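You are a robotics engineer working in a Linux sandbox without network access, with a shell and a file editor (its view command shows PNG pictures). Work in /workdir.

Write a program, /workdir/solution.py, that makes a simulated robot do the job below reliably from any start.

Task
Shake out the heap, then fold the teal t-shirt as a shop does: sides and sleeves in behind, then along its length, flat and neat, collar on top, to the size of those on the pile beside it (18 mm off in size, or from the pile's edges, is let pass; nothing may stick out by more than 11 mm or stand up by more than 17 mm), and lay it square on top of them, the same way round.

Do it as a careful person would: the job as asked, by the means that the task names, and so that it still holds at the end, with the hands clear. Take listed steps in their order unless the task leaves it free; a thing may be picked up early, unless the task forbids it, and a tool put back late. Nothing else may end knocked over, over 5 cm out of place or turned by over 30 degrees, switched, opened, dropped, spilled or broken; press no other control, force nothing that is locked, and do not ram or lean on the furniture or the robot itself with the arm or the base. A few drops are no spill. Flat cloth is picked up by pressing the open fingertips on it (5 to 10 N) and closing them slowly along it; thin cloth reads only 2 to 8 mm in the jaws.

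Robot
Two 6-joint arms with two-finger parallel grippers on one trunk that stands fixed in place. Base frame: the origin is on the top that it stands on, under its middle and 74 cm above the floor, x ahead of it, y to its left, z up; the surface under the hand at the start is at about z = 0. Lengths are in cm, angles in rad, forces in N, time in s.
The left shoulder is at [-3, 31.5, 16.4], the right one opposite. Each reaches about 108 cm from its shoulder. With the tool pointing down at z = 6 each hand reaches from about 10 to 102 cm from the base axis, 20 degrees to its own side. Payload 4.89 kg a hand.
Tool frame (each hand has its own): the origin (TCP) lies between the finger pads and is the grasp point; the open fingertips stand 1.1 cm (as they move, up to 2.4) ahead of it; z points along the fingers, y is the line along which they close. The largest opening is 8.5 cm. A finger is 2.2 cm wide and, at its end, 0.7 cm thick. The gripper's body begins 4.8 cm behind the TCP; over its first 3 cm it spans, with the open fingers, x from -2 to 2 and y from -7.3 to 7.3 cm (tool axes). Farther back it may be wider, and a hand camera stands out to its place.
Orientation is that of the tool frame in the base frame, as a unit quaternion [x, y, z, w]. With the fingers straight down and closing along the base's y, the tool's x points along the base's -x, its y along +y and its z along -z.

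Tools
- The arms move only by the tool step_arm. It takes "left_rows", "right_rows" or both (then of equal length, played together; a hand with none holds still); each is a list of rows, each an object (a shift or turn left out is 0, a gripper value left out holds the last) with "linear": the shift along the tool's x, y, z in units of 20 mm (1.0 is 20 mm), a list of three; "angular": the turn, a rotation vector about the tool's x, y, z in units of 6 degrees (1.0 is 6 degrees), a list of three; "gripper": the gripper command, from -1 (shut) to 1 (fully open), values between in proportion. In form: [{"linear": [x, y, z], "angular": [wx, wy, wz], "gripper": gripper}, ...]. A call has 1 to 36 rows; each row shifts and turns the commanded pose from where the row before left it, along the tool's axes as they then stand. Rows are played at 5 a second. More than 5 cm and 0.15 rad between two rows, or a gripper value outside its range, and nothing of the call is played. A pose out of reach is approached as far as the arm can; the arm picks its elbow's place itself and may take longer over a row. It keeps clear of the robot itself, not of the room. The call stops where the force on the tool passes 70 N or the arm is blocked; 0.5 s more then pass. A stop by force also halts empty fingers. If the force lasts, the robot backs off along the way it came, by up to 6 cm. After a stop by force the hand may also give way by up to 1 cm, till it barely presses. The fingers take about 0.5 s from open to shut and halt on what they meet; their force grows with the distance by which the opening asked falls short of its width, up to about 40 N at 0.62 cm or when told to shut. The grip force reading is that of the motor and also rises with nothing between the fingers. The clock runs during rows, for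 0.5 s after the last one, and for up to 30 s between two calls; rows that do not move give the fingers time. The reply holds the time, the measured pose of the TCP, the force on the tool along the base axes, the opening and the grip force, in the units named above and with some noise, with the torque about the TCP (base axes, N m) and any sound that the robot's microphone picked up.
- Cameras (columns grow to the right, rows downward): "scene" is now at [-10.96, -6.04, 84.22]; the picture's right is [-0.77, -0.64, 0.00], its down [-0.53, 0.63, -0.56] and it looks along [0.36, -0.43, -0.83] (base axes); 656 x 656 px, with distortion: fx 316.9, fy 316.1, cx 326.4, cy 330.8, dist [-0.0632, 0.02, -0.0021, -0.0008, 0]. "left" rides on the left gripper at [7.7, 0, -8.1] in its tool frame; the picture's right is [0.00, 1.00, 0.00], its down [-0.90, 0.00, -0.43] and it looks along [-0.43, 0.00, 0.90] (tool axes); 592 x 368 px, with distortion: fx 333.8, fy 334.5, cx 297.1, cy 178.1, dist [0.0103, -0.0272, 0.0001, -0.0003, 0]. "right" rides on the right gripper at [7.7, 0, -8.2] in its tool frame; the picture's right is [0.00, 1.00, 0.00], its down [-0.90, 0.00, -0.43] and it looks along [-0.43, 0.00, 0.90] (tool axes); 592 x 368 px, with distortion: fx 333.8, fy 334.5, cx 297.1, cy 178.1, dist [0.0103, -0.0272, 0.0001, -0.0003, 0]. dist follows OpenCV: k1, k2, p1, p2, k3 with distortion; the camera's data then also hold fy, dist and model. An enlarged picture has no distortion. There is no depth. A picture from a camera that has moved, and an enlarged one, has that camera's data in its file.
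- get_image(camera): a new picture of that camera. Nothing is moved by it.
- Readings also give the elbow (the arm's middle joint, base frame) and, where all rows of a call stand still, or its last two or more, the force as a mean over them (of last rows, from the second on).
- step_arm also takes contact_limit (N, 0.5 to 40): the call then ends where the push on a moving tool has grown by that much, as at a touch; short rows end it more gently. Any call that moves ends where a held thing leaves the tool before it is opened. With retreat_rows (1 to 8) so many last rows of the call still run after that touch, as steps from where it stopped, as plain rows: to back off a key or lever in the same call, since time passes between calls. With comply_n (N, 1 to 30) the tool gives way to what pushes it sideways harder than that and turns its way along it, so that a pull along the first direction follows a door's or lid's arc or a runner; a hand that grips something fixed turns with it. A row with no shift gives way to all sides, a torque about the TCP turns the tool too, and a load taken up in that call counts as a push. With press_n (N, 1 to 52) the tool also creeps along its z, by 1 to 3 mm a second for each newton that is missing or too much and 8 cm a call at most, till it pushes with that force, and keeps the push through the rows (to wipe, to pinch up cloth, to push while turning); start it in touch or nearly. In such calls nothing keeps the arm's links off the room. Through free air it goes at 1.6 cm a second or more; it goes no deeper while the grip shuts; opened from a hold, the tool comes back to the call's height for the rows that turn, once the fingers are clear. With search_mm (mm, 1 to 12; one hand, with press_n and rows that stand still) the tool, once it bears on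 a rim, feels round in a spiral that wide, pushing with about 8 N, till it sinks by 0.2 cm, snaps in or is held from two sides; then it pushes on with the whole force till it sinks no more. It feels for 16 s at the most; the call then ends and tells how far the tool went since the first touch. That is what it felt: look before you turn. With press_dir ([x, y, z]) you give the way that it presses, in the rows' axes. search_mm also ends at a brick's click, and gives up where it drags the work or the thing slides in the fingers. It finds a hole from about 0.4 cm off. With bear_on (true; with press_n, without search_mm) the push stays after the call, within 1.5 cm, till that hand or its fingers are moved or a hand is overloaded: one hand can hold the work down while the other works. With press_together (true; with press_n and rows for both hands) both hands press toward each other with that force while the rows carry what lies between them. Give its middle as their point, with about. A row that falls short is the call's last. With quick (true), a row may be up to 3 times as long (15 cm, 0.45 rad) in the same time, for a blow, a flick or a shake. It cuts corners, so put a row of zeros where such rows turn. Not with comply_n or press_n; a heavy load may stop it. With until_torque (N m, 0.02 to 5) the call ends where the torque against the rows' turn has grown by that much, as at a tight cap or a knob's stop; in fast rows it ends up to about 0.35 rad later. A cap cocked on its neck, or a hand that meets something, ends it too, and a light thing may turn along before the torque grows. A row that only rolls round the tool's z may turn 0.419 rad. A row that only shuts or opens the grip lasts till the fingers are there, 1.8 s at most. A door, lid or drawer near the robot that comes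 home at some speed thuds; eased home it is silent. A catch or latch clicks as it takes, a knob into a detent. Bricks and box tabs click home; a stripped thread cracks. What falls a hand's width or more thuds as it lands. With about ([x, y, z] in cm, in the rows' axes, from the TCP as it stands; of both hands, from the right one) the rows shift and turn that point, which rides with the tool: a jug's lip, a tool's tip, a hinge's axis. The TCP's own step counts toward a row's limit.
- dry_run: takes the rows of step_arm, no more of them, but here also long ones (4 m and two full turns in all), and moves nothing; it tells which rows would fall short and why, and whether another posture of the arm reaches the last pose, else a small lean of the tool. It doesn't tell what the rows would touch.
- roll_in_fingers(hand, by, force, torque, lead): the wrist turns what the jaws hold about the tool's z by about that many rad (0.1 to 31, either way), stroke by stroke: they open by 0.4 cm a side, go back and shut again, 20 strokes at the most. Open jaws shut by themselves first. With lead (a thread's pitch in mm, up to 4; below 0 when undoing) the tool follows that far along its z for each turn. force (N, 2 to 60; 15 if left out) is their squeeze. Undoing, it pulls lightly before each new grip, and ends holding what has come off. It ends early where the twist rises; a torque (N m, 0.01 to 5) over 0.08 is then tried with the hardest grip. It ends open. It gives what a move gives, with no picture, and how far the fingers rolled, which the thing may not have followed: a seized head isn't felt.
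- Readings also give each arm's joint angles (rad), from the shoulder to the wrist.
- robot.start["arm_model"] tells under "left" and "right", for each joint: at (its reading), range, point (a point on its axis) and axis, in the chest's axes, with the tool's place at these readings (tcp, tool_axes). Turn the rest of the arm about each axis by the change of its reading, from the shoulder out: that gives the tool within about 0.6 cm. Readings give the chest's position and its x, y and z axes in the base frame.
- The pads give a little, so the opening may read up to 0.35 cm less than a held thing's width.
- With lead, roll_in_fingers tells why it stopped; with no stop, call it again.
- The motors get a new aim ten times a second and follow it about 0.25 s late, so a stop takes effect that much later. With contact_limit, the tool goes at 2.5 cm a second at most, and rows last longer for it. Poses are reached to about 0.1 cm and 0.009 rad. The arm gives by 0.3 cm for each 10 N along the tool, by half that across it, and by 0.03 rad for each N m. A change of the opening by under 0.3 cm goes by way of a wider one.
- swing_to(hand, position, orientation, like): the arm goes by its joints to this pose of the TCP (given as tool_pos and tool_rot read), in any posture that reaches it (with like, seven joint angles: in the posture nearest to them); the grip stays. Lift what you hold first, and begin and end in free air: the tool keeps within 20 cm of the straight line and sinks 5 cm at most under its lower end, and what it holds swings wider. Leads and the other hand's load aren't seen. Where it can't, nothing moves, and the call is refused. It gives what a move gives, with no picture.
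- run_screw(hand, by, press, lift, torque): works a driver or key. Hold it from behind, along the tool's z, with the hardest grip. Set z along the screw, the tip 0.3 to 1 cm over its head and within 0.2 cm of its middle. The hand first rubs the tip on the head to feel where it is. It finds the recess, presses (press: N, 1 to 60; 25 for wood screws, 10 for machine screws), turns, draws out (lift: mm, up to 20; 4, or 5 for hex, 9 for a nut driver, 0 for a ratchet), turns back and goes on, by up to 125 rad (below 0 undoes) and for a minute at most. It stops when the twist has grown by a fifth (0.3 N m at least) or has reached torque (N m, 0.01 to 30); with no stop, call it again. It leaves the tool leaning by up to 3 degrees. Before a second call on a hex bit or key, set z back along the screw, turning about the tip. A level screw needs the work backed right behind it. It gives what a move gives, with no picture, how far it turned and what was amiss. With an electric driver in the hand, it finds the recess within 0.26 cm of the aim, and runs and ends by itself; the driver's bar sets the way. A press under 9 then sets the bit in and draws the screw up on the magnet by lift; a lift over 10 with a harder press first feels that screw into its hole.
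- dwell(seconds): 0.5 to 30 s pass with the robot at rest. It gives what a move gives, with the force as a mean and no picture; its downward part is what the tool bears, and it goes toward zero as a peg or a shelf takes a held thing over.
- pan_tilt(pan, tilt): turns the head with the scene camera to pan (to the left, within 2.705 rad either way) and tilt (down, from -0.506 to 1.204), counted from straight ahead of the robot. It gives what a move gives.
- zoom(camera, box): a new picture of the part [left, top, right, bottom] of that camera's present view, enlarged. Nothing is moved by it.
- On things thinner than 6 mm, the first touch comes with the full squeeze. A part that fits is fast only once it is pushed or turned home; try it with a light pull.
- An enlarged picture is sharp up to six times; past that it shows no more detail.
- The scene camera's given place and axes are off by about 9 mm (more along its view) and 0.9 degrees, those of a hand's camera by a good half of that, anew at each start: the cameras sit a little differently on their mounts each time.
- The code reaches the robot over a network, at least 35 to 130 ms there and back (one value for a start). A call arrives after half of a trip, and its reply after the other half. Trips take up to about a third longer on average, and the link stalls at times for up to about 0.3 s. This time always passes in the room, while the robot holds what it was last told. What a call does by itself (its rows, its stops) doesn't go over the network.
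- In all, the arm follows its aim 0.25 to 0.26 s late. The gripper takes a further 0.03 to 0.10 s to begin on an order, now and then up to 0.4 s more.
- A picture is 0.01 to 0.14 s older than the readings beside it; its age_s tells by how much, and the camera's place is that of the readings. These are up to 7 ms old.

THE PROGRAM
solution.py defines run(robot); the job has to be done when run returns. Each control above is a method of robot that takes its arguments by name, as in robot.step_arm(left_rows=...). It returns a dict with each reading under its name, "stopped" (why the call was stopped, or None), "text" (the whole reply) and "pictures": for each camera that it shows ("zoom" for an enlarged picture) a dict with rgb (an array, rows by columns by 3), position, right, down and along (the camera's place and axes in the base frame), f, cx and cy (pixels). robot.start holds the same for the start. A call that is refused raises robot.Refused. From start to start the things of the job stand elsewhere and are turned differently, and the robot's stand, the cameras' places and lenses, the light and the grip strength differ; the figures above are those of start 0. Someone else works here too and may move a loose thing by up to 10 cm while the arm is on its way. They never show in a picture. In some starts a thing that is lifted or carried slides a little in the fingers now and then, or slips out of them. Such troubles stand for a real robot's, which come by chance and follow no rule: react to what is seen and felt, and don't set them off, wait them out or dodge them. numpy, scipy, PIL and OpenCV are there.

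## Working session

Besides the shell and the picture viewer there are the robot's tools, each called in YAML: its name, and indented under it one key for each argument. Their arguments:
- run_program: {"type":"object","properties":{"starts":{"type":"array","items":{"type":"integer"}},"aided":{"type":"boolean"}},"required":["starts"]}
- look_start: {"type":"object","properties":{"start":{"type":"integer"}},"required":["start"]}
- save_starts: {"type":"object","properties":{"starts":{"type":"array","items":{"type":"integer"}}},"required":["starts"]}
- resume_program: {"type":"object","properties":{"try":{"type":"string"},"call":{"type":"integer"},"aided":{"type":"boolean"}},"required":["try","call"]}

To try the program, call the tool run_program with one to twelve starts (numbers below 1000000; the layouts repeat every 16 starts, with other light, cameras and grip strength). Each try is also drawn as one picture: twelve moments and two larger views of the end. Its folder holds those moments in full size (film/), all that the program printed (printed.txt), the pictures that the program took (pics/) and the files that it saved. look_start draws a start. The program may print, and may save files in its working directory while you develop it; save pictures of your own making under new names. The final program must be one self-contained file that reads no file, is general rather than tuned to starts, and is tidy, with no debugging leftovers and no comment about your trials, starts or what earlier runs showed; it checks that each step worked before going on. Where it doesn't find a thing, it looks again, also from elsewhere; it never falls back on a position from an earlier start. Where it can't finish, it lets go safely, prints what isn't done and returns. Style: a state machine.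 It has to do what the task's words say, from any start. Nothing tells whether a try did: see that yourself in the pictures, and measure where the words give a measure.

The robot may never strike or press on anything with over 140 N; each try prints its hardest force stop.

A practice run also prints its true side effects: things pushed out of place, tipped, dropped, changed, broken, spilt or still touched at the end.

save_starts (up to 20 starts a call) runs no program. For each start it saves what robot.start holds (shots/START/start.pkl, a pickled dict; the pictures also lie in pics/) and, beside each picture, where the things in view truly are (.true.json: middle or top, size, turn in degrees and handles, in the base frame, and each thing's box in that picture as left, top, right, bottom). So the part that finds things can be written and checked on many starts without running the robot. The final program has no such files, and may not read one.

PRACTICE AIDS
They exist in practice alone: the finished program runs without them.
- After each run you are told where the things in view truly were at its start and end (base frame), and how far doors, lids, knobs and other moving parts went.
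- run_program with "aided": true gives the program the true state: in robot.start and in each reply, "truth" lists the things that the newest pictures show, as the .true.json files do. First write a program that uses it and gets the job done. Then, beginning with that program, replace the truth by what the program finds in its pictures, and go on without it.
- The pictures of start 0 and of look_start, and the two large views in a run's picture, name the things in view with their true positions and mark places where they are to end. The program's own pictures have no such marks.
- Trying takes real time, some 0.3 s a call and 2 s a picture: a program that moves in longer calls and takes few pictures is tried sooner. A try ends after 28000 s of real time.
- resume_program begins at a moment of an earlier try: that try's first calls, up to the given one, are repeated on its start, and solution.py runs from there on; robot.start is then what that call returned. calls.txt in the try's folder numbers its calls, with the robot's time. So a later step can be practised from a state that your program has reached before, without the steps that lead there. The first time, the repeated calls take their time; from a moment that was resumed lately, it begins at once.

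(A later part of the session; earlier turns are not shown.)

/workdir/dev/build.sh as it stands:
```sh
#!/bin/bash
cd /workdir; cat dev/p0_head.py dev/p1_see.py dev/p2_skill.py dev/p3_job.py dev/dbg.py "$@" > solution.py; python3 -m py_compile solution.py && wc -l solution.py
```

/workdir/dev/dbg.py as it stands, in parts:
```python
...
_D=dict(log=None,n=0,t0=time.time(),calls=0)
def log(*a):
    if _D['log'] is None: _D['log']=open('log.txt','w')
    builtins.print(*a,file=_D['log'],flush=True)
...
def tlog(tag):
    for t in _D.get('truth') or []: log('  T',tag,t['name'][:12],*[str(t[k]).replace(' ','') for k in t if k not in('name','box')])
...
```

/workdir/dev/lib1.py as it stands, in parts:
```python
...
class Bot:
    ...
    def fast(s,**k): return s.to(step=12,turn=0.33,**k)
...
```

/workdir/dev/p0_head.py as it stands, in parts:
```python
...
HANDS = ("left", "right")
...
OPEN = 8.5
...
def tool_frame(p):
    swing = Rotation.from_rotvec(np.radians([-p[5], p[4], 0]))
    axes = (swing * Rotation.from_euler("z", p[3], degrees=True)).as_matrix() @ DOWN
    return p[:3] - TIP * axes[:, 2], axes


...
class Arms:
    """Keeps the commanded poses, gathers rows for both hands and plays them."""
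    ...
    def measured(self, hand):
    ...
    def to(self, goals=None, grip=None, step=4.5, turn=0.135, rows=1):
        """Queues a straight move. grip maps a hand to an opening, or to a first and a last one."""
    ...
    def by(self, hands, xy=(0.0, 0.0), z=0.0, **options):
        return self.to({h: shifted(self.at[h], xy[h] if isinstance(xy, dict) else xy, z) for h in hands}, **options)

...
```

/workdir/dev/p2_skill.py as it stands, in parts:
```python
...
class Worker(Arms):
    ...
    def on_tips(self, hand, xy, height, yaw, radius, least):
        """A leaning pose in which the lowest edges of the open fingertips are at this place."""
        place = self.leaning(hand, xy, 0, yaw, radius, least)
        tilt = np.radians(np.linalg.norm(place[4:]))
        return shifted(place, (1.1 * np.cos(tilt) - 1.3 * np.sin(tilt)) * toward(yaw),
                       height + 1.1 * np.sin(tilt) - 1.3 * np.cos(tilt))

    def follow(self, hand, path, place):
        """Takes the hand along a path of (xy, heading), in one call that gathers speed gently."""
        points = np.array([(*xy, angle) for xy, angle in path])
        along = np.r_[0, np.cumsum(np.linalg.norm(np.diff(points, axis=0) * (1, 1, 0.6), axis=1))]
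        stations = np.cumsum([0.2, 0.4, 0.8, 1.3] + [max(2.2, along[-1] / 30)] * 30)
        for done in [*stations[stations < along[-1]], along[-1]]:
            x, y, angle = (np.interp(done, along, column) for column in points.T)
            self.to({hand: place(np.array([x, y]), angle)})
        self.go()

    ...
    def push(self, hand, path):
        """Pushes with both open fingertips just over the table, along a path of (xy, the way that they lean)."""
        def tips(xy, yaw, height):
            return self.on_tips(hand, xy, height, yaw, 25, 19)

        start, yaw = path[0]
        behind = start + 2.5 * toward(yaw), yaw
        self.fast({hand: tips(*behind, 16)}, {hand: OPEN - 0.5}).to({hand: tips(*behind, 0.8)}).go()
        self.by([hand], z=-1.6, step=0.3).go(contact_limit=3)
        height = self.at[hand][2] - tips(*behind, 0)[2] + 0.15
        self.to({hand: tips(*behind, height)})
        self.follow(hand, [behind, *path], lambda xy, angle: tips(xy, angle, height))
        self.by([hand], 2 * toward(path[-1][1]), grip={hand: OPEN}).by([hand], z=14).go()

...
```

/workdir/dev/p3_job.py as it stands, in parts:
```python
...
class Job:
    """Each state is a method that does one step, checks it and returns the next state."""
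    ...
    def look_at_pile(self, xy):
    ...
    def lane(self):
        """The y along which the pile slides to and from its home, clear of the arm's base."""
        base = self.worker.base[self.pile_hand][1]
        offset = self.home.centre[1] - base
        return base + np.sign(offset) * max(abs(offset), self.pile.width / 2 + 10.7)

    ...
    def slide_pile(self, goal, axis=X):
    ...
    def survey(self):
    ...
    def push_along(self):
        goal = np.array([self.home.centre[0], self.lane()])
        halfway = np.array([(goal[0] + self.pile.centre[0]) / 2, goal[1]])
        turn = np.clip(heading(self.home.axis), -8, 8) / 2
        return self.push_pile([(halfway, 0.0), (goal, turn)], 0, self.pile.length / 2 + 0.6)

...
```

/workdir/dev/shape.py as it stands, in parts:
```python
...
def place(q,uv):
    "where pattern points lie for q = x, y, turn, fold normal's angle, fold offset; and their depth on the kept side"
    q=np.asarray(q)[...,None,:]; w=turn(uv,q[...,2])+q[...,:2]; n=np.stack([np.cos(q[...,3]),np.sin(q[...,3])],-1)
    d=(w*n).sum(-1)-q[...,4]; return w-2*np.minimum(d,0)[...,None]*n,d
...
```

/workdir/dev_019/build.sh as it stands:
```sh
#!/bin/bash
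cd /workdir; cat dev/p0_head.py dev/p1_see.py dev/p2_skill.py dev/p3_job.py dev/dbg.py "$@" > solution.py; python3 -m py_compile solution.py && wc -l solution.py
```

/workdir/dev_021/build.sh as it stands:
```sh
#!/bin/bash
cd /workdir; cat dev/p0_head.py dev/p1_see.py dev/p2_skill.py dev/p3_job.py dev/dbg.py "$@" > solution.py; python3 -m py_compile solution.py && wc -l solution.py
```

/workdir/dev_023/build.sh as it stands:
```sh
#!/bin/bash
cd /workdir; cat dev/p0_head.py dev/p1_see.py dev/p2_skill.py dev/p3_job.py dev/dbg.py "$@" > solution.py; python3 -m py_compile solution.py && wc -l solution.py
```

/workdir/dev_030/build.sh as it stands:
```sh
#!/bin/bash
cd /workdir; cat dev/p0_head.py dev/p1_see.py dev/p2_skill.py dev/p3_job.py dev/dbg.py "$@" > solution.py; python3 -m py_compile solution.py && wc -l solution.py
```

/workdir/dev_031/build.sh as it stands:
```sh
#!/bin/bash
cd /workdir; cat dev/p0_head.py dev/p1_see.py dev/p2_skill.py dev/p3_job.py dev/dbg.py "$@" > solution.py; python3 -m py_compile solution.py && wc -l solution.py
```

View /workdir/runs/032_start87/film.png

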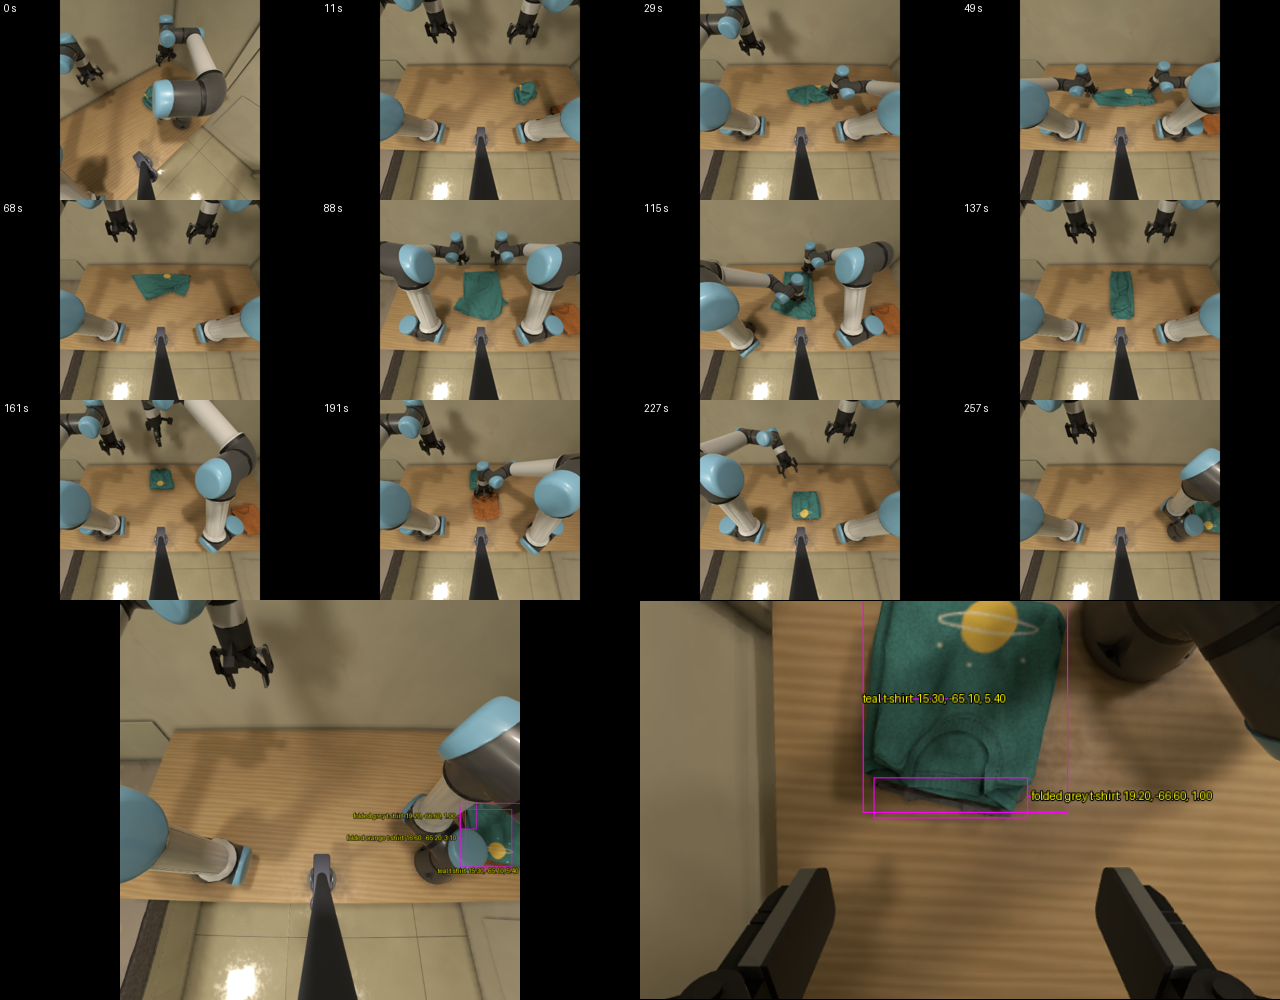

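```bash
cd /workdir; cp -r dev dev_032; cat > dev/e15.py <<'E'

# ---- experiment: pushes at several heights, and how well orientation is reached
def run(robot):
    j=Job(robot); w=j.worker; _D['job']=j
    go=Arms.go
    def go2(s,**o):
        hs=[h for h in HANDS if any(h in r for r in s.rows)]; want={h:s.at[h].copy() for h in hs}
        try: go(s,**o)
        finally:
            for h in hs: log('      err',h,s.measured(h)-want[h],'T',np.array(s.reading[h+'_wrist_torque']),list(o))
    Arms.go=go2
    j.survey(); h=j.pile_hand
    for dz in (0.15,-0.5,0.7,1.3,-0.15):
        log('=== dz',dz)
        j.slide_pile(np.array([36,j.lane()-1])); j.look_at_pile(j.pile.centre); tlog('out')
        tips=lambda xy,z:w.on_tips(h,xy,z,0,25,19)
        b=j.pile.centre+(j.pile.length/2+3.7)*X
        w.fast({h:tips(b,16)},{h:8}).to({h:tips(b,0.8)}).go(); w.by([h],z=-1.6,step=0.3).go(contact_limit=3)
        z=w.at[h][2]-tips(b,0)[2]+dz; w.to({h:tips(b,z)})
        for k in range(2): w.follow(h,[(b-11*k*X,0),(b-11*(k+1)*X,0)],lambda xy,a:tips(xy,z))
        w.by([h],2*X,grip={h:OPEN}).by([h],z=14).go()
        j.look_at_pile(j.pile.centre-19*X); tlog('back')
E
dev/build.sh dev/e15.py
```

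```text
1660 solution.py
```

run_program:
  starts: [87]
  aided: true

```text
start 87: the program crashed; ended at 52 s after 38 calls; force stops 0; side effects: tee pile was pushed out of place; picture: runs/033_start87/film.png
truly, at the start (base frame, cm): teal t-shirt middle [38.6, -37.8, 3.5]
truly, at the end (base frame, cm): teal t-shirt middle [38.6, -37.8, 3.5]; folded grey t-shirt middle [27.9, -70.0, 1.0], turned -92.0 degrees; folded orange t-shirt middle [27.3, -69.3, 3.1], turned -89.0 degrees
  table ends at x 72.6 and y -90.0
  pile: 21.4 x 24.1 at (15.3, -68.6) heading 17, bulge 0.3
  pile: 21.2 x 24.1 at (36.4, -68.9) heading 0, bulge 0.3
  pile: 21.4 x 24.1 at (17.0, -69.2) heading 1, bulge 0.3
  pile: 21.3 x 24.2 at (36.1, -69.3) heading 2, bulge 0.3
Traceback (most recent call last):
  File "solution.py", line 1658, in run
    for k in range(2): w.follow(h,[(b-11*k*X,0),(b-11*(k+1)*X,0)],lambda xy,a:tips(xy,z))
                       ~~~~~~~~^^^^^^^^^^^^^^^^^^^^^^^^^^^^^^^^^^^^^^^^^^^^^^^^^^^^^^^^^^
  File "solution.py", line 856, in follow
    self.go()
    ~~~~~~~^^
  File "solution.py", line 1646, in go2
    try: go(s,**o)
         ~~^^^^^^^
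  File "solution.py", line 220, in go
    raise Setback(reply["stopped"] or "a hand did not get where it was sent")
<run_path>.Setback: stopped in row 4 (right hand): the held thing left the tool; the commanded pose is now the measured one
```

```bash
cd /workdir; grep -v '^   pic' runs/033_start87/log.txt | cut -c1-170
```

```text
#1 survey<run t 1.6 r1 | 55.9 -5.0 29.0 F -0.5 -0.3 -0.2 o8.51 g0 | 39.8 -52.3 29.3 F -0.5 -0.6 -0.4 o8.52 g0
#2 go2<park t 3.5 r3 | 46.0 19.3 41.4 F 0.0 -0.3 0.5 o8.51 g0 | 46.2 -19.6 41.9 F 0.1 -0.4 -0.2 o8.52 g0
      err left [ 0.   -0.69 -0.56  0.   -0.   -0.  ] T [0.   0.03 0.01] []
      err right [ 0.21  0.36 -0.1   0.   -0.    0.11] T [ 0.    0.01 -0.02] []
#6 go2<side_view t 5.6 r8 | 43.0 -26.3 42.1 F -0.5 0.2 0.0 o8.52 g0
      err right [ 0.03 -0.28  0.08 -0.25 -0.04 -0.18] T [0.02 0.04 0.  ] []
>>   table ends at x 72.6 and y -90.0
#8 go2<picture_from_above t 7.4 r11 | 25.6 -60.0 29.8 F -0.4 -0.8 -1.0 o8.52 g0
      err right [ 0.16  0.25 -0.25  0.   -0.3  -0.69] T [ 0.01  0.01 -0.02] []
#10 go2<picture_from_above t 9.2 r13 | 18.2 -67.8 29.5 F 0.2 0.9 0.7 o8.52 g0
      err right [ 0.1   1.08 -0.54 -0.12 -0.08 -0.14] T [-0.01  0.01  0.  ] []
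>>   pile: 21.4 x 24.1 at (15.3, -68.6) heading 17, bulge 0.3
=== dz 0.15
#12 go2<drag t 10.6 r16 | 20.9 -69.2 5.9 F 0.6 0.0 0.7 o8.52 g0
      err right [-0.65 -0.56  0.23 -0.23  0.06 -0.15] T [-0.02  0.   -0.04] []
#13 go2<drag t 12.8 r19 | 21.3 -69.7 3.1 F 0.0 0.1 -0.6 o8.52 g0
    ! stopped in row 4 (right hand): the force on the tool changed by as much as was asked; the commanded pose now lies on the row's line, as far along as the tool got
      err right [ 0.01 -0.83  2.9  -0.23 -0.18  0.08] T [ 0.01 -0.03  0.01] ['contact_limit']
#14 go2<drag t 15.2 r24 | 21.1 -69.8 2.4 F 8.0 3.6 30.1 o8.6 g3
      err right [-0.2  -0.03 -0.76 -0.23 -0.86 -0.26] T [ 0.41 -0.34 -0.07] ['press_n']
#15 go2<follow t 18.6 r31 | 41.8 -71.4 2.4 F -10.1 4.7 27.2 o8.69 g5
      err right [-0.15 -0.04  0.93 -0.09  0.19  0.64] T [-0.21 -0.08 -0.08] []
#16 go2<drag t 19.7 r33 | 42.0 -71.4 4.7 F 0.8 0.0 0.1 o8.51 g0
    ! stopped in row 1 (right hand): the held thing left the tool; the commanded pose is now the measured one
      err right [ 0.09  0.05 -0.8   0.02  0.03  0.33] T [-0.02 -0.03  0.03] []
#17 go2<drag t 21.2 r35 | 42.0 -71.4 8.8 F 0.5 0.3 -0.5 o8.51 g0
      err right [ 0.04  0.02 -0.54  0.02  0.05  0.44] T [0.   0.03 0.01] []
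#18 go2<picture_from_above t 22.2 r37 | 37.4 -69.2 29.8 F 0.8 -0.4 0.5 o8.51 g0
      err right [-0.63  0.37 -0.21 -0.12 -0.55  0.44] T [-0.01  0.02 -0.03] []
>>   pile: 21.2 x 24.1 at (36.4, -68.9) heading 0, bulge 0.3
  T out teal t-shirt [38.6,-37.8,3.5] [[43.3,-29.7,1.0],[28.5,-29.9,0.4],[34.8,-47.5,0.6],[48.2,-45.1,0.7]] 12.8
  T out folded orang [36.7,-68.8,3.1] [21.5,24.4,2.1] -90.0 0 [2.1,4.1]
  T out folded grey  [37.7,-69.7,1.0] [21.5,24.4,2.1] -93.0 0 [-0.2,2.2]
#20 go2<run t 24.3 r40 | 52.9 -68.7 -0.1 F -1.0 0.1 0.3 o8.01 g0
      err right [ 0.14  0.14 -0.03 -0.12  0.11  0.21] T [ 0.01 -0.01  0.01] []
#21 go2<run t 25.7 r42 | 53.1 -69.0 -0.7 F 0.0 -0.5 1.1 o8.01 g1
    ! stopped in row 4 (right hand): the force on the tool changed by as much as was asked; the commanded pose now lies on the row's line, as far along as the tool got
      err right [ 0.25 -0.22  0.99 -0.23 -0.11  0.08] T [ 0.08 -0.05  0.01] ['contact_limit']
#22 go2<follow t 28.1 r45 | 41.7 -69.1 -0.5 F 0.0 0.0 1.3 o8.01 g0
      err right [-0.03 -0.18  0.11 -0.12 -0.24  0.33] T [-0.05  0.03  0.01] []
#23 go2<follow t 30.4 r51 | 30.5 -69.0 -0.5 F 1.0 -0.1 0.3 o8.03 g0
      err right [-0.22 -0.14  0.07 -0.12 -0.24  0.21] T [ 0.05  0.01 -0.01] []
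#24 go2<run t 32.0 r53 | 32.7 -68.8 13.6 F -0.2 -0.5 0.0 o8.55 g0
      err right [ 0.11  0.19  0.14 -0.12 -0.24  0.44] T [ 0.04  0.02 -0.01] []
#25 go2<picture_from_above t 33.0 r54 | 19.2 -68.7 29.6 F -0.8 -0.4 0.1 o8.55 g0
      err right [-0.16  0.17 -0.39 -0.12 -0.77  0.79] T [ 0.02 -0.01 -0.02] []
>>   pile: 21.4 x 24.1 at (17.0, -69.2) heading 1, bulge 0.3
  T back teal t-shirt [38.6,-37.8,3.5] [[43.3,-29.7,1.0],[28.5,-29.9,0.4],[34.8,-47.5,0.6],[48.2,-45.1,0.7]] 12.8
  T back folded orang [17.3,-69.1,3.1] [21.5,24.4,2.1] -89.0 0 [2.1,4.1]
  T back folded grey  [18.1,-69.8,1.0] [21.5,24.4,2.1] -92.0 0 [-0.2,2.2]
=== dz -0.5
#27 go2<drag t 34.4 r56 | 22.6 -68.7 5.7 F 0.0 0.4 -0.3 o8.55 g0
      err right [-0.6   0.49  0.05  0.    0.51  0.34] T [-0.01  0.   -0.03] []
#28 go2<drag t 36.5 r60 | 23.1 -69.1 3.1 F -0.8 0.0 0.5 o8.55 g0
    ! stopped in row 4 (right hand): the force on the tool changed by as much as was asked; the commanded pose now lies on the row's line, as far along as the tool got
      err right [ 0.17 -0.18  2.94  0.    0.06  0.23] T [0.02 0.   0.  ] ['contact_limit']
#29 go2<drag t 38.9 r65 | 22.9 -69.3 2.4 F 6.5 4.1 30.6 o8.57 g1
      err right [-0.17 -0.18 -0.68 -0.12 -0.75 -0.01] T [ 0.5  -0.31 -0.17] ['press_n']
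#30 go2<follow t 41.9 r72 | 42.1 -69.5 2.4 F -11.7 5.4 34.6 o8.61 g2
      err right [-0.1   0.2   0.95  0.56  0.18  0.08] T [ 0.49 -0.13  0.27] []
#31 go2<drag t 42.7 r74 | 42.1 -69.4 5.2 F 0.7 0.3 0.5 o8.49 g0
      err right [-0.13  0.21 -0.28  0.1   0.06  0.36] T [ 0.   -0.03 -0.01] []
#32 go2<drag t 43.7 r75 | 42.0 -69.4 9.3 F 0.9 -0.1 0.5 o8.49 g0
      err right [-0.18  0.11 -0.03  0.1   0.06  0.36] T [ 0.    0.02 -0.02] []
#33 go2<picture_from_above t 44.7 r77 | 38.2 -69.2 29.8 F -0.1 0.5 0.0 o8.49 g0
      err right [ 0.25  0.43 -0.16 -0.23 -0.66  0.65] T [-0.02  0.   -0.05] []
>>   pile: 21.3 x 24.2 at (36.1, -69.3) heading 2, bulge 0.3
  T out teal t-shirt [38.6,-37.8,3.5] [[43.3,-29.7,1.0],[28.5,-29.9,0.4],[34.8,-47.5,0.6],[48.2,-45.1,0.7]] 12.8
  T out folded orang [36.5,-69.3,3.1] [21.5,24.4,2.1] -89.0 0 [2.1,4.1]
  T out folded grey  [37.3,-70.0,1.0] [21.5,24.4,2.1] -92.0 0 [-0.2,2.2]
#35 go2<run t 46.7 r80 | 52.4 -69.3 0.0 F -0.3 0.6 -0.2 o8.03 g0
      err right [-0.12  0.03  0.08  0.    0.23  0.35] T [ 0.01  0.02 -0.02] []
#36 go2<run t 48.2 r81 | 52.4 -69.5 -0.7 F -0.5 -0.2 0.5 o8.03 g0
    ! stopped in row 4 (right hand): the force on the tool changed by as much as was asked; the commanded pose now lies on the row's line, as far along as the tool got
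      err right [-0.08 -0.21  0.95 -0.12  0.11  0.21] T [ 0.03 -0.02 -0.05] ['contact_limit']
#37 go2<follow t 51.1 r87 | 41.7 -69.5 -0.7 F 4.1 1.4 12.7 o7.92 g6
      err right [ 0.2  -0.2   0.45 -0.23 -0.36  0.31] T [ 0.09 -0.18 -0.03] []
#38 go2<follow t 52.4 r89 | 41.1 -69.4 -0.8 F -0.4 -0.2 3.6 o8.09 g0
    ! stopped in row 4 (right hand): the held thing left the tool; the commanded pose is now the measured one
      err right [10.63 -0.08  0.42  0.12 -0.47  0.48] T [0.01 0.04 0.01] []
```

```bash
cd /workdir; sed -i 's/for dz in (0.15,-0.5,0.7,1.3,-0.15)/for dz in (0.5,0.8,1.1,1.5)/' dev/e15.py; dev/build.sh dev/e15.py
```

```text
1660 solution.py
```

run_program:
  starts: [87]
  aided: true

```text
start 87: the program ran to its end; ended at 101 s after 73 calls; force stops 0; side effects: tee pile was pushed out of place; picture: runs/034_start87/film.png
truly, at the start (base frame, cm): teal t-shirt middle [38.6, -37.8, 3.5]
truly, at the end (base frame, cm): teal t-shirt middle [38.6, -37.8, 3.5]; folded orange t-shirt middle [18.4, -68.5, 2.1], turned -94.0 degrees; folded grey t-shirt middle [39.8, -69.7, 1.0], turned -93.0 degrees
  table ends at x 72.6 and y -90.2
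  pile: 21.4 x 24.1 at (15.3, -68.7) heading 17, bulge 0.3
  pile: 21.3 x 24.2 at (36.1, -69.3) heading 0, bulge 0.3
  pile: 21.3 x 24.0 at (17.0, -69.5) heading 1, bulge 0.3
  pile: 21.2 x 24.1 at (36.1, -69.5) heading 1, bulge 0.2
  pile: 21.3 x 24.1 at (17.8, -65.7) heading -17, bulge 0.3
  pile: 21.3 x 24.2 at (35.5, -69.0) heading -0, bulge 0.3
  pile: 21.3 x 24.1 at (17.4, -68.4) heading -1, bulge 0.3
  pile: 21.3 x 24.1 at (36.1, -69.3) heading 0, bulge 0.2
  pile: 21.0 x 23.5 at (18.2, -68.6) heading -4, bulge 0.4
```

```bash
cd /workdir; awk '/===/{print} /go2<run|go2<follow/{print; getline; if($0~/!/){print substr($0,1,70); getline}; print} /T (out|back) fold/{print}' runs/034_start87/log.txt | cut -c1-130
```

```text
=== dz 0.5
#15 go2<follow t 17.2 r24 | 41.7 -71.4 2.4 F -11.5 6.0 28.5 o8.66 g3
      err right [-0.22  0.09  0.9   0.08 -0.08  0.36] T [ 0.09 -0.13  0.  ] []
  T out folded orang [36.6,-69.2,3.1] [21.5,24.4,2.1] -91.0 0 [2.1,4.1]
  T out folded grey  [37.5,-70.1,1.0] [21.5,24.4,2.1] -93.0 0 [-0.2,2.2]
#20 go2<run t 21.8 r31 | 52.7 -69.0 0.1 F -0.2 0.5 -0.9 o8.01 g0
      err right [ 0.1   0.27  0.17  0.    0.   -0.12] T [ 0.03  0.02 -0.03] []
#21 go2<run t 23.5 r32 | 52.8 -69.2 -0.7 F -0.2 0.9 1.4 o8.01 g0
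    ! stopped in row 5 (right hand): the force on the tool changed by 
      err right [ 0.18 -0.09  0.87  0.   -0.11 -0.12] T [-0.04  0.   -0.02] ['contact_limit']
#22 go2<follow t 25.9 r35 | 41.5 -69.4 -0.2 F 0.6 0.5 -0.3 o8.01 g0
      err right [-0.06 -0.17  0.01  0.12 -0.24 -0.1 ] T [ 0.06  0.03 -0.02] []
#23 go2<follow t 28.1 r37 | 30.5 -69.4 0.1 F 4.0 1.1 9.3 o8.13 g3
      err right [-0.04 -0.13  0.34  0.12 -0.36  0.02] T [0.04 0.1  0.05] []
#24 go2<run t 29.9 r39 | 32.5 -69.2 13.8 F -0.7 0.0 0.0 o8.51 g0
      err right [-0.03  0.16  0.02  0.12 -0.24  0.02] T [ 0.03 -0.04  0.01] []
  T back folded orang [17.4,-69.5,3.1] [21.5,24.4,2.1] -89.0 0 [2.1,4.1]
  T back folded grey  [18.2,-70.2,1.0] [21.5,24.4,2.1] -92.0 0 [-0.2,2.2]
=== dz 0.8
#30 go2<follow t 39.8 r51 | 42.1 -69.5 2.4 F -13.5 8.8 31.9 o8.62 g3
      err right [-0.11  0.27  0.92  0.26 -0.07 -0.3 ] T [ 0.22 -0.1   0.16] []
  T out folded orang [36.4,-69.5,3.1] [21.5,24.4,2.1] -90.0 0 [2.1,4.1]
  T out folded grey  [37.3,-70.3,1.0] [21.5,24.4,2.1] -92.0 0 [-0.2,2.2]
#35 go2<run t 44.4 r56 | 52.3 -69.4 0.0 F 0.6 -0.3 0.3 o8.03 g0
      err right [-0.11  0.13  0.09  0.    0.23 -0.  ] T [ 0.02 -0.02 -0.01] []
#36 go2<run t 46.0 r58 | 52.3 -69.6 -0.7 F 0.3 -0.7 0.2 o8.03 g0
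    ! stopped in row 5 (right hand): the force on the tool changed by 
      err right [-0.07 -0.16  0.93  0.12  0.11  0.02] T [ 0.01 -0.01  0.  ] ['contact_limit']
#37 go2<follow t 48.9 r60 | 41.5 -69.7 0.4 F 2.9 2.4 10.2 o8.14 g6
      err right [ 0.05 -0.22  0.28  0.    0.11 -0.92] T [ 0.4   0.1  -0.16] []
#38 go2<follow t 51.6 r65 | 30.7 -69.5 0.1 F 3.5 -1.0 7.5 o8.28 g4
      err right [ 0.2   0.03  0.04  0.12 -0.25  0.36] T [-0.07  0.03  0.07] []
#39 go2<run t 53.2 r66 | 32.3 -69.4 13.9 F -0.5 0.1 -0.5 o8.52 g0
      err right [-0.19  0.07 -0.11  0.23 -0.36  0.04] T [ 0.01 -0.02  0.  ] []
  T back folded orang [18.0,-65.6,3.1] [21.5,24.4,2.1] -107.0 0 [2.1,4.1]
  T back folded grey  [20.1,-66.6,1.0] [21.5,24.4,2.1] -109.0 0 [-0.2,2.2]
=== dz 1.1
#47 go2<follow t 64.5 r83 | 41.5 -67.4 2.4 F -13.7 7.6 32.6 o8.62 g2
      err right [-0.41  0.44  0.94  0.13  0.05 -0.36] T [ 0.46 -0.01  0.05] []
  T out folded orang [36.0,-68.9,3.1] [21.5,24.4,2.1] -91.0 0 [2.1,4.1]
  T out folded grey  [38.1,-69.2,1.0] [21.5,24.4,2.1] -92.0 0 [-0.2,2.2]
#52 go2<run t 69.3 r91 | 51.8 -69.0 -0.2 F 0.6 -1.3 -1.1 o8.05 g0
      err right [-0.2  -0.02 -0.14  0.12  0.11 -0.1 ] T [0.01 0.01 0.01] []
#53 go2<run t 70.7 r92 | 52.0 -69.2 -0.7 F -0.5 -0.3 0.4 o8.05 g0
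    ! stopped in row 4 (right hand): the force on the tool changed by 
      err right [ 0.12 -0.13  1.04  0.12  0.   -0.21] T [-0.01 -0.05  0.02] ['contact_limit']
#54 go2<follow t 73.7 r94 | 41.3 -69.0 1.1 F 6.8 -1.2 17.7 o8.26 g11
      err right [ 0.36 -0.01  0.71  0.23 -0.59  0.61] T [-0.07 -0.24  0.03] []
#55 go2<follow t 76.4 r100 | 30.0 -69.1 0.4 F 3.7 1.4 8.5 o8.26 g4
      err right [ 0.03 -0.08 -0.01  0.12 -0.36  0.13] T [ 0.04 -0.1  -0.02] []
#56 go2<run t 78.0 r102 | 31.8 -69.2 14.5 F -0.7 0.0 1.1 o8.52 g0
      err right [-0.17 -0.14  0.21  0.12 -0.36  0.25] T [-0.03 -0.01  0.  ] []
  T back folded orang [17.9,-68.3,3.1] [21.5,24.4,2.1] -91.0 0 [2.1,4.1]
  T back folded grey  [24.7,-69.2,1.0] [21.5,24.4,2.1] -94.0 0 [-0.2,2.2]
=== dz 1.5
#62 go2<follow t 87.8 r117 | 42.0 -69.2 2.4 F -9.8 7.3 28.3 o8.64 g2
      err right [-0.24  0.38  0.99  0.15  0.06 -0.23] T [ 0.32 -0.11  0.11] []
  T out folded orang [36.5,-69.2,3.1] [21.5,24.4,2.1] -90.0 0 [2.1,4.1]
  T out folded grey  [43.3,-70.0,1.0] [21.5,24.4,2.1] -93.0 0 [-0.2,2.2]
#67 go2<run t 93.1 r124 | 52.6 -68.9 1.2 F -10.9 4.4 34.8 o8.28 g16
      err right [ 0.15  0.39  1.26 -0.12 -0.47 -0.36] T [ 0.53 -0.09  0.02] []
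#68 go2<run t 94.1 r125 | 52.6 -69.0 1.2 F -1.9 1.0 12.1 o8.47 g12
    ! stopped in row 2 (right hand): the force on the tool changed by 
      err right [ 0.01 -0.    2.54 -0.23 -0.36 -0.04] T [ 0.09 -0.08  0.  ] ['contact_limit']
#69 go2<follow t 96.5 r128 | 41.5 -69.6 2.6 F 0.5 1.1 0.1 o7.99 g0
      err right [ 0.05 -0.26  0.27  0.   -0.11 -0.35] T [0.02 0.01 0.  ] []
#70 go2<follow t 98.7 r132 | 30.3 -69.4 2.7 F -0.3 0.6 1.9 o7.99 g1
      err right [-0.12 -0.13  0.31  0.12  0.   -0.33] T [0.08 0.06 0.01] []
#71 go2<run t 100.3 r133 | 32.6 -69.4 16.5 F -0.1 -0.3 0.9 o8.52 g0
      err right [ 0.18 -0.06  0.06  0.   -0.11  0.23] T [-0.01  0.03 -0.02] []
  T back folded orang [18.4,-68.5,2.1] [21.5,24.4,2.1] -94.0 5 [0.0,4.3]
  T back folded grey  [39.8,-69.7,1.0] [21.5,24.4,2.1] -93.0 0 [-0.2,2.2]
```

```bash
cd /workdir; python3 - <<'E'
import sys; sys.path.insert(0,'dev'); from sub import *
sub('2','def follow(self, hand, path, place):','def follow(self, hand, path, place, **options):')
sub('2','''            self.to({hand: place(np.array([x, y]), angle)})
        self.go()''','''            self.to({hand: place(np.array([x, y]), angle)})
        self.go(**options)''')
sub('2','"""Pushes with both open fingertips just over the table, along','"""Pushes with both open fingertips skimming the table, along')
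sub('2','''        height = self.at[hand][2] - tips(*behind, 0)[2] + 0.15
        self.to({hand: tips(*behind, height)})
        self.follow(hand, [behind, *path], lambda xy, angle: tips(xy, angle, height))
''','''        height = self.at[hand][2] - tips(*behind, 0)[2]
        self.follow(hand, [behind, *path], lambda xy, angle: tips(xy, angle, height), press_n=2.5)
''')
E
cat > dev/e15.py <<'E'

# ---- experiment: pushes with a light press
def run(robot):
    j=Job(robot); w=j.worker; _D['job']=j
    j.survey(); h=j.pile_hand
    for k in range(5):
        log('=== round',k)
        j.slide_pile(np.array([40,j.lane()-1])); j.look_at_pile(j.pile.centre); tlog('out')
        if k%2:
            w.at[h][4]+=(k-2)*0.9
        j.push_along(); j.look_at_pile(j.pile.centre); tlog('back')
E
dev/build.sh dev/e15.py
```

```text
1648 solution.py
```

run_program:
  starts: [87]
  aided: true

```text
start 87: the program crashed; ended at 46 s after 34 calls; force stops 1, the hardest at 70 N; side effects: tee pile was pushed out of place; tee pile is still touched; picture: runs/035_start87/film.png
truly, at the start (base frame, cm): teal t-shirt middle [38.6, -37.8, 3.5]
truly, at the end (base frame, cm): teal t-shirt middle [38.6, -37.8, 3.5]; folded grey t-shirt middle [45.1, -70.9, 1.0], turned -92.0 degrees; folded orange t-shirt middle [40.1, -69.8, 3.1], turned -90.0 degrees
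  table ends at x 72.6 and y -90.2
  pile: 21.5 x 24.1 at (15.3, -68.6) heading 17, bulge 0.3
  pile: 21.2 x 24.2 at (40.2, -69.3) heading 0, bulge 0.2
  pile: 21.4 x 24.0 at (16.9, -69.0) heading 3, bulge 0.3
  pile: 21.2 x 24.0 at (39.7, -69.9) heading 1, bulge 0.2
Traceback (most recent call last):
  File "solution.py", line 1648, in run
    j.push_along(); j.look_at_pile(j.pile.centre); tlog('back')
    ~~~~~~~~~~~~^^
  File "solution.py", line 1535, in push_along
    return self.push_pile([(halfway, 0.0), (goal, turn)], 0, self.pile.length / 2 + 0.6)
           ~~~~~~~~~~~~~~^^^^^^^^^^^^^^^^^^^^^^^^^^^^^^^^^^^^^^^^^^^^^^^^^^^^^^^^^^^^^^^
  File "solution.py", line 1516, in push_pile
    self.worker.push(self.pile_hand, [(centre + reach * toward(angle + face) + 0.6 * toward(angle), angle + face)
    ~~~~~~~~~~~~~~~~^^^^^^^^^^^^^^^^^^^^^^^^^^^^^^^^^^^^^^^^^^^^^^^^^^^^^^^^^^^^^^^^^^^^^^^^^^^^^^^^^^^^^^^^^^^^^
  File "solution.py", line 887, in push
    self.fast({hand: tips(*behind, 16)}, {hand: OPEN - 0.5}).to({hand: tips(*behind, 0.8)}).go()
    ~~~~~~~~~~~~~~~~~~~~~~~~~~~~~~~~~~~~~~~~~~~~~~~~~~~~~~~~~~~~~~~~~~~~~~~~~~~~~~~~~~~~~~~~~~^^
  File "solution.py", line 220, in go
    raise Setback(reply["stopped"] or "a hand did not get where it was sent")
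<run_path>.Setback: stopped in row 6 (right hand): the force on the tool passed its limit at 70 N (the readings are from after the stop); the commanded pose is now the measured one
```

```bash
cd /workdir; grep -v '^   pic' runs/035_start87/log.txt | awk '/===/{print} /push/{print; p=1; next} /!/{if(p)print} /T (out|back) fold/{print} {p=0}' | cut -c1-150
```

```text
=== round 0
  T out folded orang [40.5,-69.2,3.1] [21.5,24.4,2.1] -91.0 0 [2.1,4.1]
  T out folded grey  [41.4,-70.1,1.0] [21.5,24.4,2.1] -93.0 0 [-0.2,2.2]
#20 push<push_pile t 23.6 r32 | 56.6 -68.9 0.0 F 0.2 0.3 -0.2 o8.03 g0
#21 push<push_pile t 25.2 r33 | 56.8 -69.1 -0.7 F 1.0 0.2 0.5 o8.03 g0
    ! stopped in row 5 (right hand): the force on the tool changed by as much as was asked; the commanded pose now lies on the row's line, as far alon
#22 follow<push t 29.0 r38 | 30.0 -67.7 1.8 F -0.7 0.7 -0.3 o8.03 g0
#23 push<push_pile t 30.6 r39 | 32.3 -67.7 15.9 F 0.5 0.3 0.3 o8.5 g0
  T back folded orang [17.3,-68.9,3.1] [21.5,24.4,2.1] -87.0 0 [2.1,4.1]
  T back folded grey  [22.6,-69.5,1.0] [21.5,24.4,2.1] -89.0 0 [-0.2,2.2]
=== round 1
  T out folded orang [40.1,-69.8,3.1] [21.5,24.4,2.1] -90.0 0 [2.1,4.1]
  T out folded grey  [45.1,-70.9,1.0] [21.5,24.4,2.1] -92.0 0 [-0.2,2.2]
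#34 push<push_pile t 45.6 r60 | 55.3 -69.6 1.2 F 0.8 -0.2 3.9 o8.06 g0
    ! stops so far: 1, the hardest at 70 N
```

```bash
cd /workdir; python3 - <<'E'
import sys; sys.path.insert(0,'dev'); from sub import *
sub('2','''        self.follow(hand, [behind, *path], lambda xy, angle: tips(xy, angle, height), press_n=2.5)
''','''        down = (-tool_frame(self.at[hand])[1][2]).tolist()
        self.follow(hand, [behind, *path], lambda xy, angle: tips(xy, angle, height), press_n=2.5, press_dir=down)
''')
sub('2','yaw, 25, 19)','yaw, 25, 16)')
E
dev/build.sh dev/e15.py
```

```text
1649 solution.py
```

run_program:
  starts: [87]
  aided: true

```text
start 87: the program ran to its end; ended at 120 s after 81 calls; force stops 0; side effects: none; picture: runs/036_start87/film.png
truly, at the start (base frame, cm): teal t-shirt middle [38.6, -37.8, 3.5]
truly, at the end (base frame, cm): teal t-shirt middle [38.6, -37.8, 3.5]; folded orange t-shirt middle [16.9, -69.0, 3.1], turned -86.0 degrees; folded grey t-shirt middle [17.3, -69.3, 1.0], turned -88.0 degrees
  table ends at x 72.6 and y -90.2
  pile: 21.5 x 24.1 at (15.3, -68.7) heading 17, bulge 0.3
  pile: 21.2 x 24.3 at (40.2, -69.5) heading 0, bulge 0.2
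  pile: 21.4 x 24.1 at (16.0, -69.5) heading 4, bulge 0.3
  pile: 21.3 x 24.1 at (39.5, -69.7) heading 1, bulge 0.3
  pile: 21.4 x 24.0 at (16.0, -69.2) heading 4, bulge 0.3
  pile: 21.3 x 24.1 at (39.8, -69.7) heading 0, bulge 0.3
  pile: 21.4 x 24.1 at (16.1, -69.0) heading 4, bulge 0.3
  pile: 21.2 x 24.2 at (40.0, -69.8) heading 1, bulge 0.3
  pile: 21.4 x 24.1 at (16.4, -69.3) heading 3, bulge 0.3
  pile: 21.3 x 24.2 at (40.1, -69.9) heading 1, bulge 0.3
  pile: 21.5 x 24.1 at (16.6, -69.0) heading 4, bulge 0.3
```

```bash
cd /workdir; grep -v '^   pic' runs/036_start87/log.txt | awk '/===/{print} /push/{print; p=1; next} /!/{if(p)print} /T (out|back) fold/{print} {p=0}' | cut -c1-120
```

```text
=== round 0
  T out folded orang [40.4,-69.3,3.1] [21.5,24.4,2.1] -90.0 0 [2.1,4.1]
  T out folded grey  [41.4,-70.2,1.0] [21.5,24.4,2.1] -93.0 0 [-0.2,2.2]
#20 push<push_pile t 24.0 r31 | 56.9 -69.1 -0.1 F -0.1 -1.0 -0.9 o8.0 g0
#21 push<push_pile t 25.6 r33 | 56.9 -69.3 -0.8 F -0.2 -0.3 1.4 o8.0 g0
    ! stopped in row 5 (right hand): the force on the tool changed by as much as was asked; the commanded pose now lies 
#22 follow<push t 29.4 r37 | 29.3 -67.7 -0.8 F 1.6 -0.1 3.2 o8.05 g1
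#23 push<push_pile t 31.0 r40 | 31.5 -67.7 13.2 F 0.4 0.2 0.7 o8.52 g0
  T back folded orang [16.3,-69.4,3.1] [21.5,24.4,2.1] -86.0 0 [2.1,4.1]
  T back folded grey  [17.4,-69.8,1.0] [21.5,24.4,2.1] -88.0 0 [-0.2,2.2]
=== round 1
  T out folded orang [39.8,-69.6,3.1] [21.5,24.4,2.1] -90.0 0 [2.1,4.1]
  T out folded grey  [40.5,-70.3,1.0] [21.5,24.4,2.1] -92.0 0 [-0.2,2.2]
#34 push<push_pile t 46.5 r64 | 55.3 -69.5 -0.7 F -0.3 0.3 0.2 o8.05 g0
#35 push<push_pile t 47.5 r65 | 55.4 -69.5 -0.7 F -0.5 0.5 0.1 o8.05 g0
    ! stopped in row 2 (right hand): the force on the tool changed by as much as was asked; the commanded pose now lies 
#36 follow<push t 51.3 r71 | 29.2 -67.7 -0.7 F -0.5 -0.9 2.7 o8.05 g0
#37 push<push_pile t 52.9 r72 | 31.4 -67.5 13.3 F 0.6 0.0 0.0 o8.51 g0
  T back folded orang [16.3,-69.2,3.1] [21.5,24.4,2.1] -87.0 0 [2.1,4.1]
  T back folded grey  [17.2,-69.6,1.0] [21.5,24.4,2.1] -88.0 0 [-0.2,2.2]
=== round 2
  T out folded orang [40.1,-69.5,3.1] [21.5,24.4,2.1] -90.0 0 [2.1,4.1]
  T out folded grey  [40.6,-70.3,1.0] [21.5,24.4,2.1] -92.0 0 [-0.2,2.2]
#48 push<push_pile t 67.8 r90 | 55.6 -69.0 -0.5 F 0.0 -0.2 -0.6 o8.06 g0
#49 push<push_pile t 68.9 r91 | 55.6 -68.9 -0.7 F 0.8 0.6 0.8 o8.06 g0
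    ! stopped in row 3 (right hand): the force on the tool changed by as much as was asked; the commanded pose now lies 
#50 follow<push t 72.7 r96 | 29.2 -67.6 -0.8 F 1.7 -1.0 2.3 o8.08 g2
#51 push<push_pile t 74.3 r98 | 31.2 -67.4 13.1 F -0.4 0.6 -0.1 o8.5 g0
  T back folded orang [16.5,-68.9,3.1] [21.5,24.4,2.1] -86.0 0 [2.1,4.1]
  T back folded grey  [17.2,-69.3,1.0] [21.5,24.4,2.1] -88.0 0 [-0.2,2.2]
=== round 3
  T out folded orang [40.4,-69.7,3.1] [21.5,24.4,2.1] -90.0 0 [2.1,4.1]
  T out folded grey  [40.7,-70.4,1.0] [21.5,24.4,2.1] -92.0 0 [-0.2,2.2]
#62 push<push_pile t 89.3 r117 | 57.3 -69.6 0.5 F 0.3 0.6 0.7 o8.03 g0
#63 push<push_pile t 91.1 r118 | 57.1 -69.2 -0.8 F 0.2 -0.6 0.5 o8.03 g0
    ! stopped in row 6 (right hand): the force on the tool changed by as much as was asked; the commanded pose now lies 
#64 follow<push t 94.9 r123 | 29.4 -67.7 -0.9 F 4.6 0.4 5.3 o8.08 g3
#65 push<push_pile t 96.5 r124 | 30.8 -67.5 13.1 F 0.5 -0.3 0.0 o8.52 g0
  T back folded orang [16.8,-69.2,3.1] [21.5,24.4,2.1] -87.0 0 [2.1,4.1]
  T back folded grey  [17.3,-69.6,1.0] [21.5,24.4,2.1] -88.0 0 [-0.2,2.2]
=== round 4
  T out folded orang [40.5,-69.8,3.1] [21.5,24.4,2.1] -90.0 0 [2.1,4.1]
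  T out folded grey  [40.6,-70.3,1.0] [21.5,24.4,2.1] -91.0 0 [-0.2,2.2]
#76 push<push_pile t 111.3 r141 | 56.8 -69.5 0.4 F -0.5 0.2 0.9 o7.99 g0
#77 push<push_pile t 112.9 r142 | 56.7 -69.6 -0.8 F -0.3 0.0 0.5 o7.99 g0
    ! stopped in row 5 (right hand): the force on the tool changed by as much as was asked; the commanded pose now lies 
#78 follow<push t 116.8 r146 | 29.3 -67.6 -0.8 F 2.9 1.3 3.4 o8.1 g2
#79 push<push_pile t 118.4 r147 | 31.3 -67.2 13.3 F 0.0 -0.6 0.2 o8.5 g0
  T back folded orang [16.9,-69.0,3.1] [21.5,24.4,2.1] -86.0 0 [2.1,4.1]
  T back folded grey  [17.3,-69.3,1.0] [21.5,24.4,2.1] -88.0 0 [-0.2,2.2]
```

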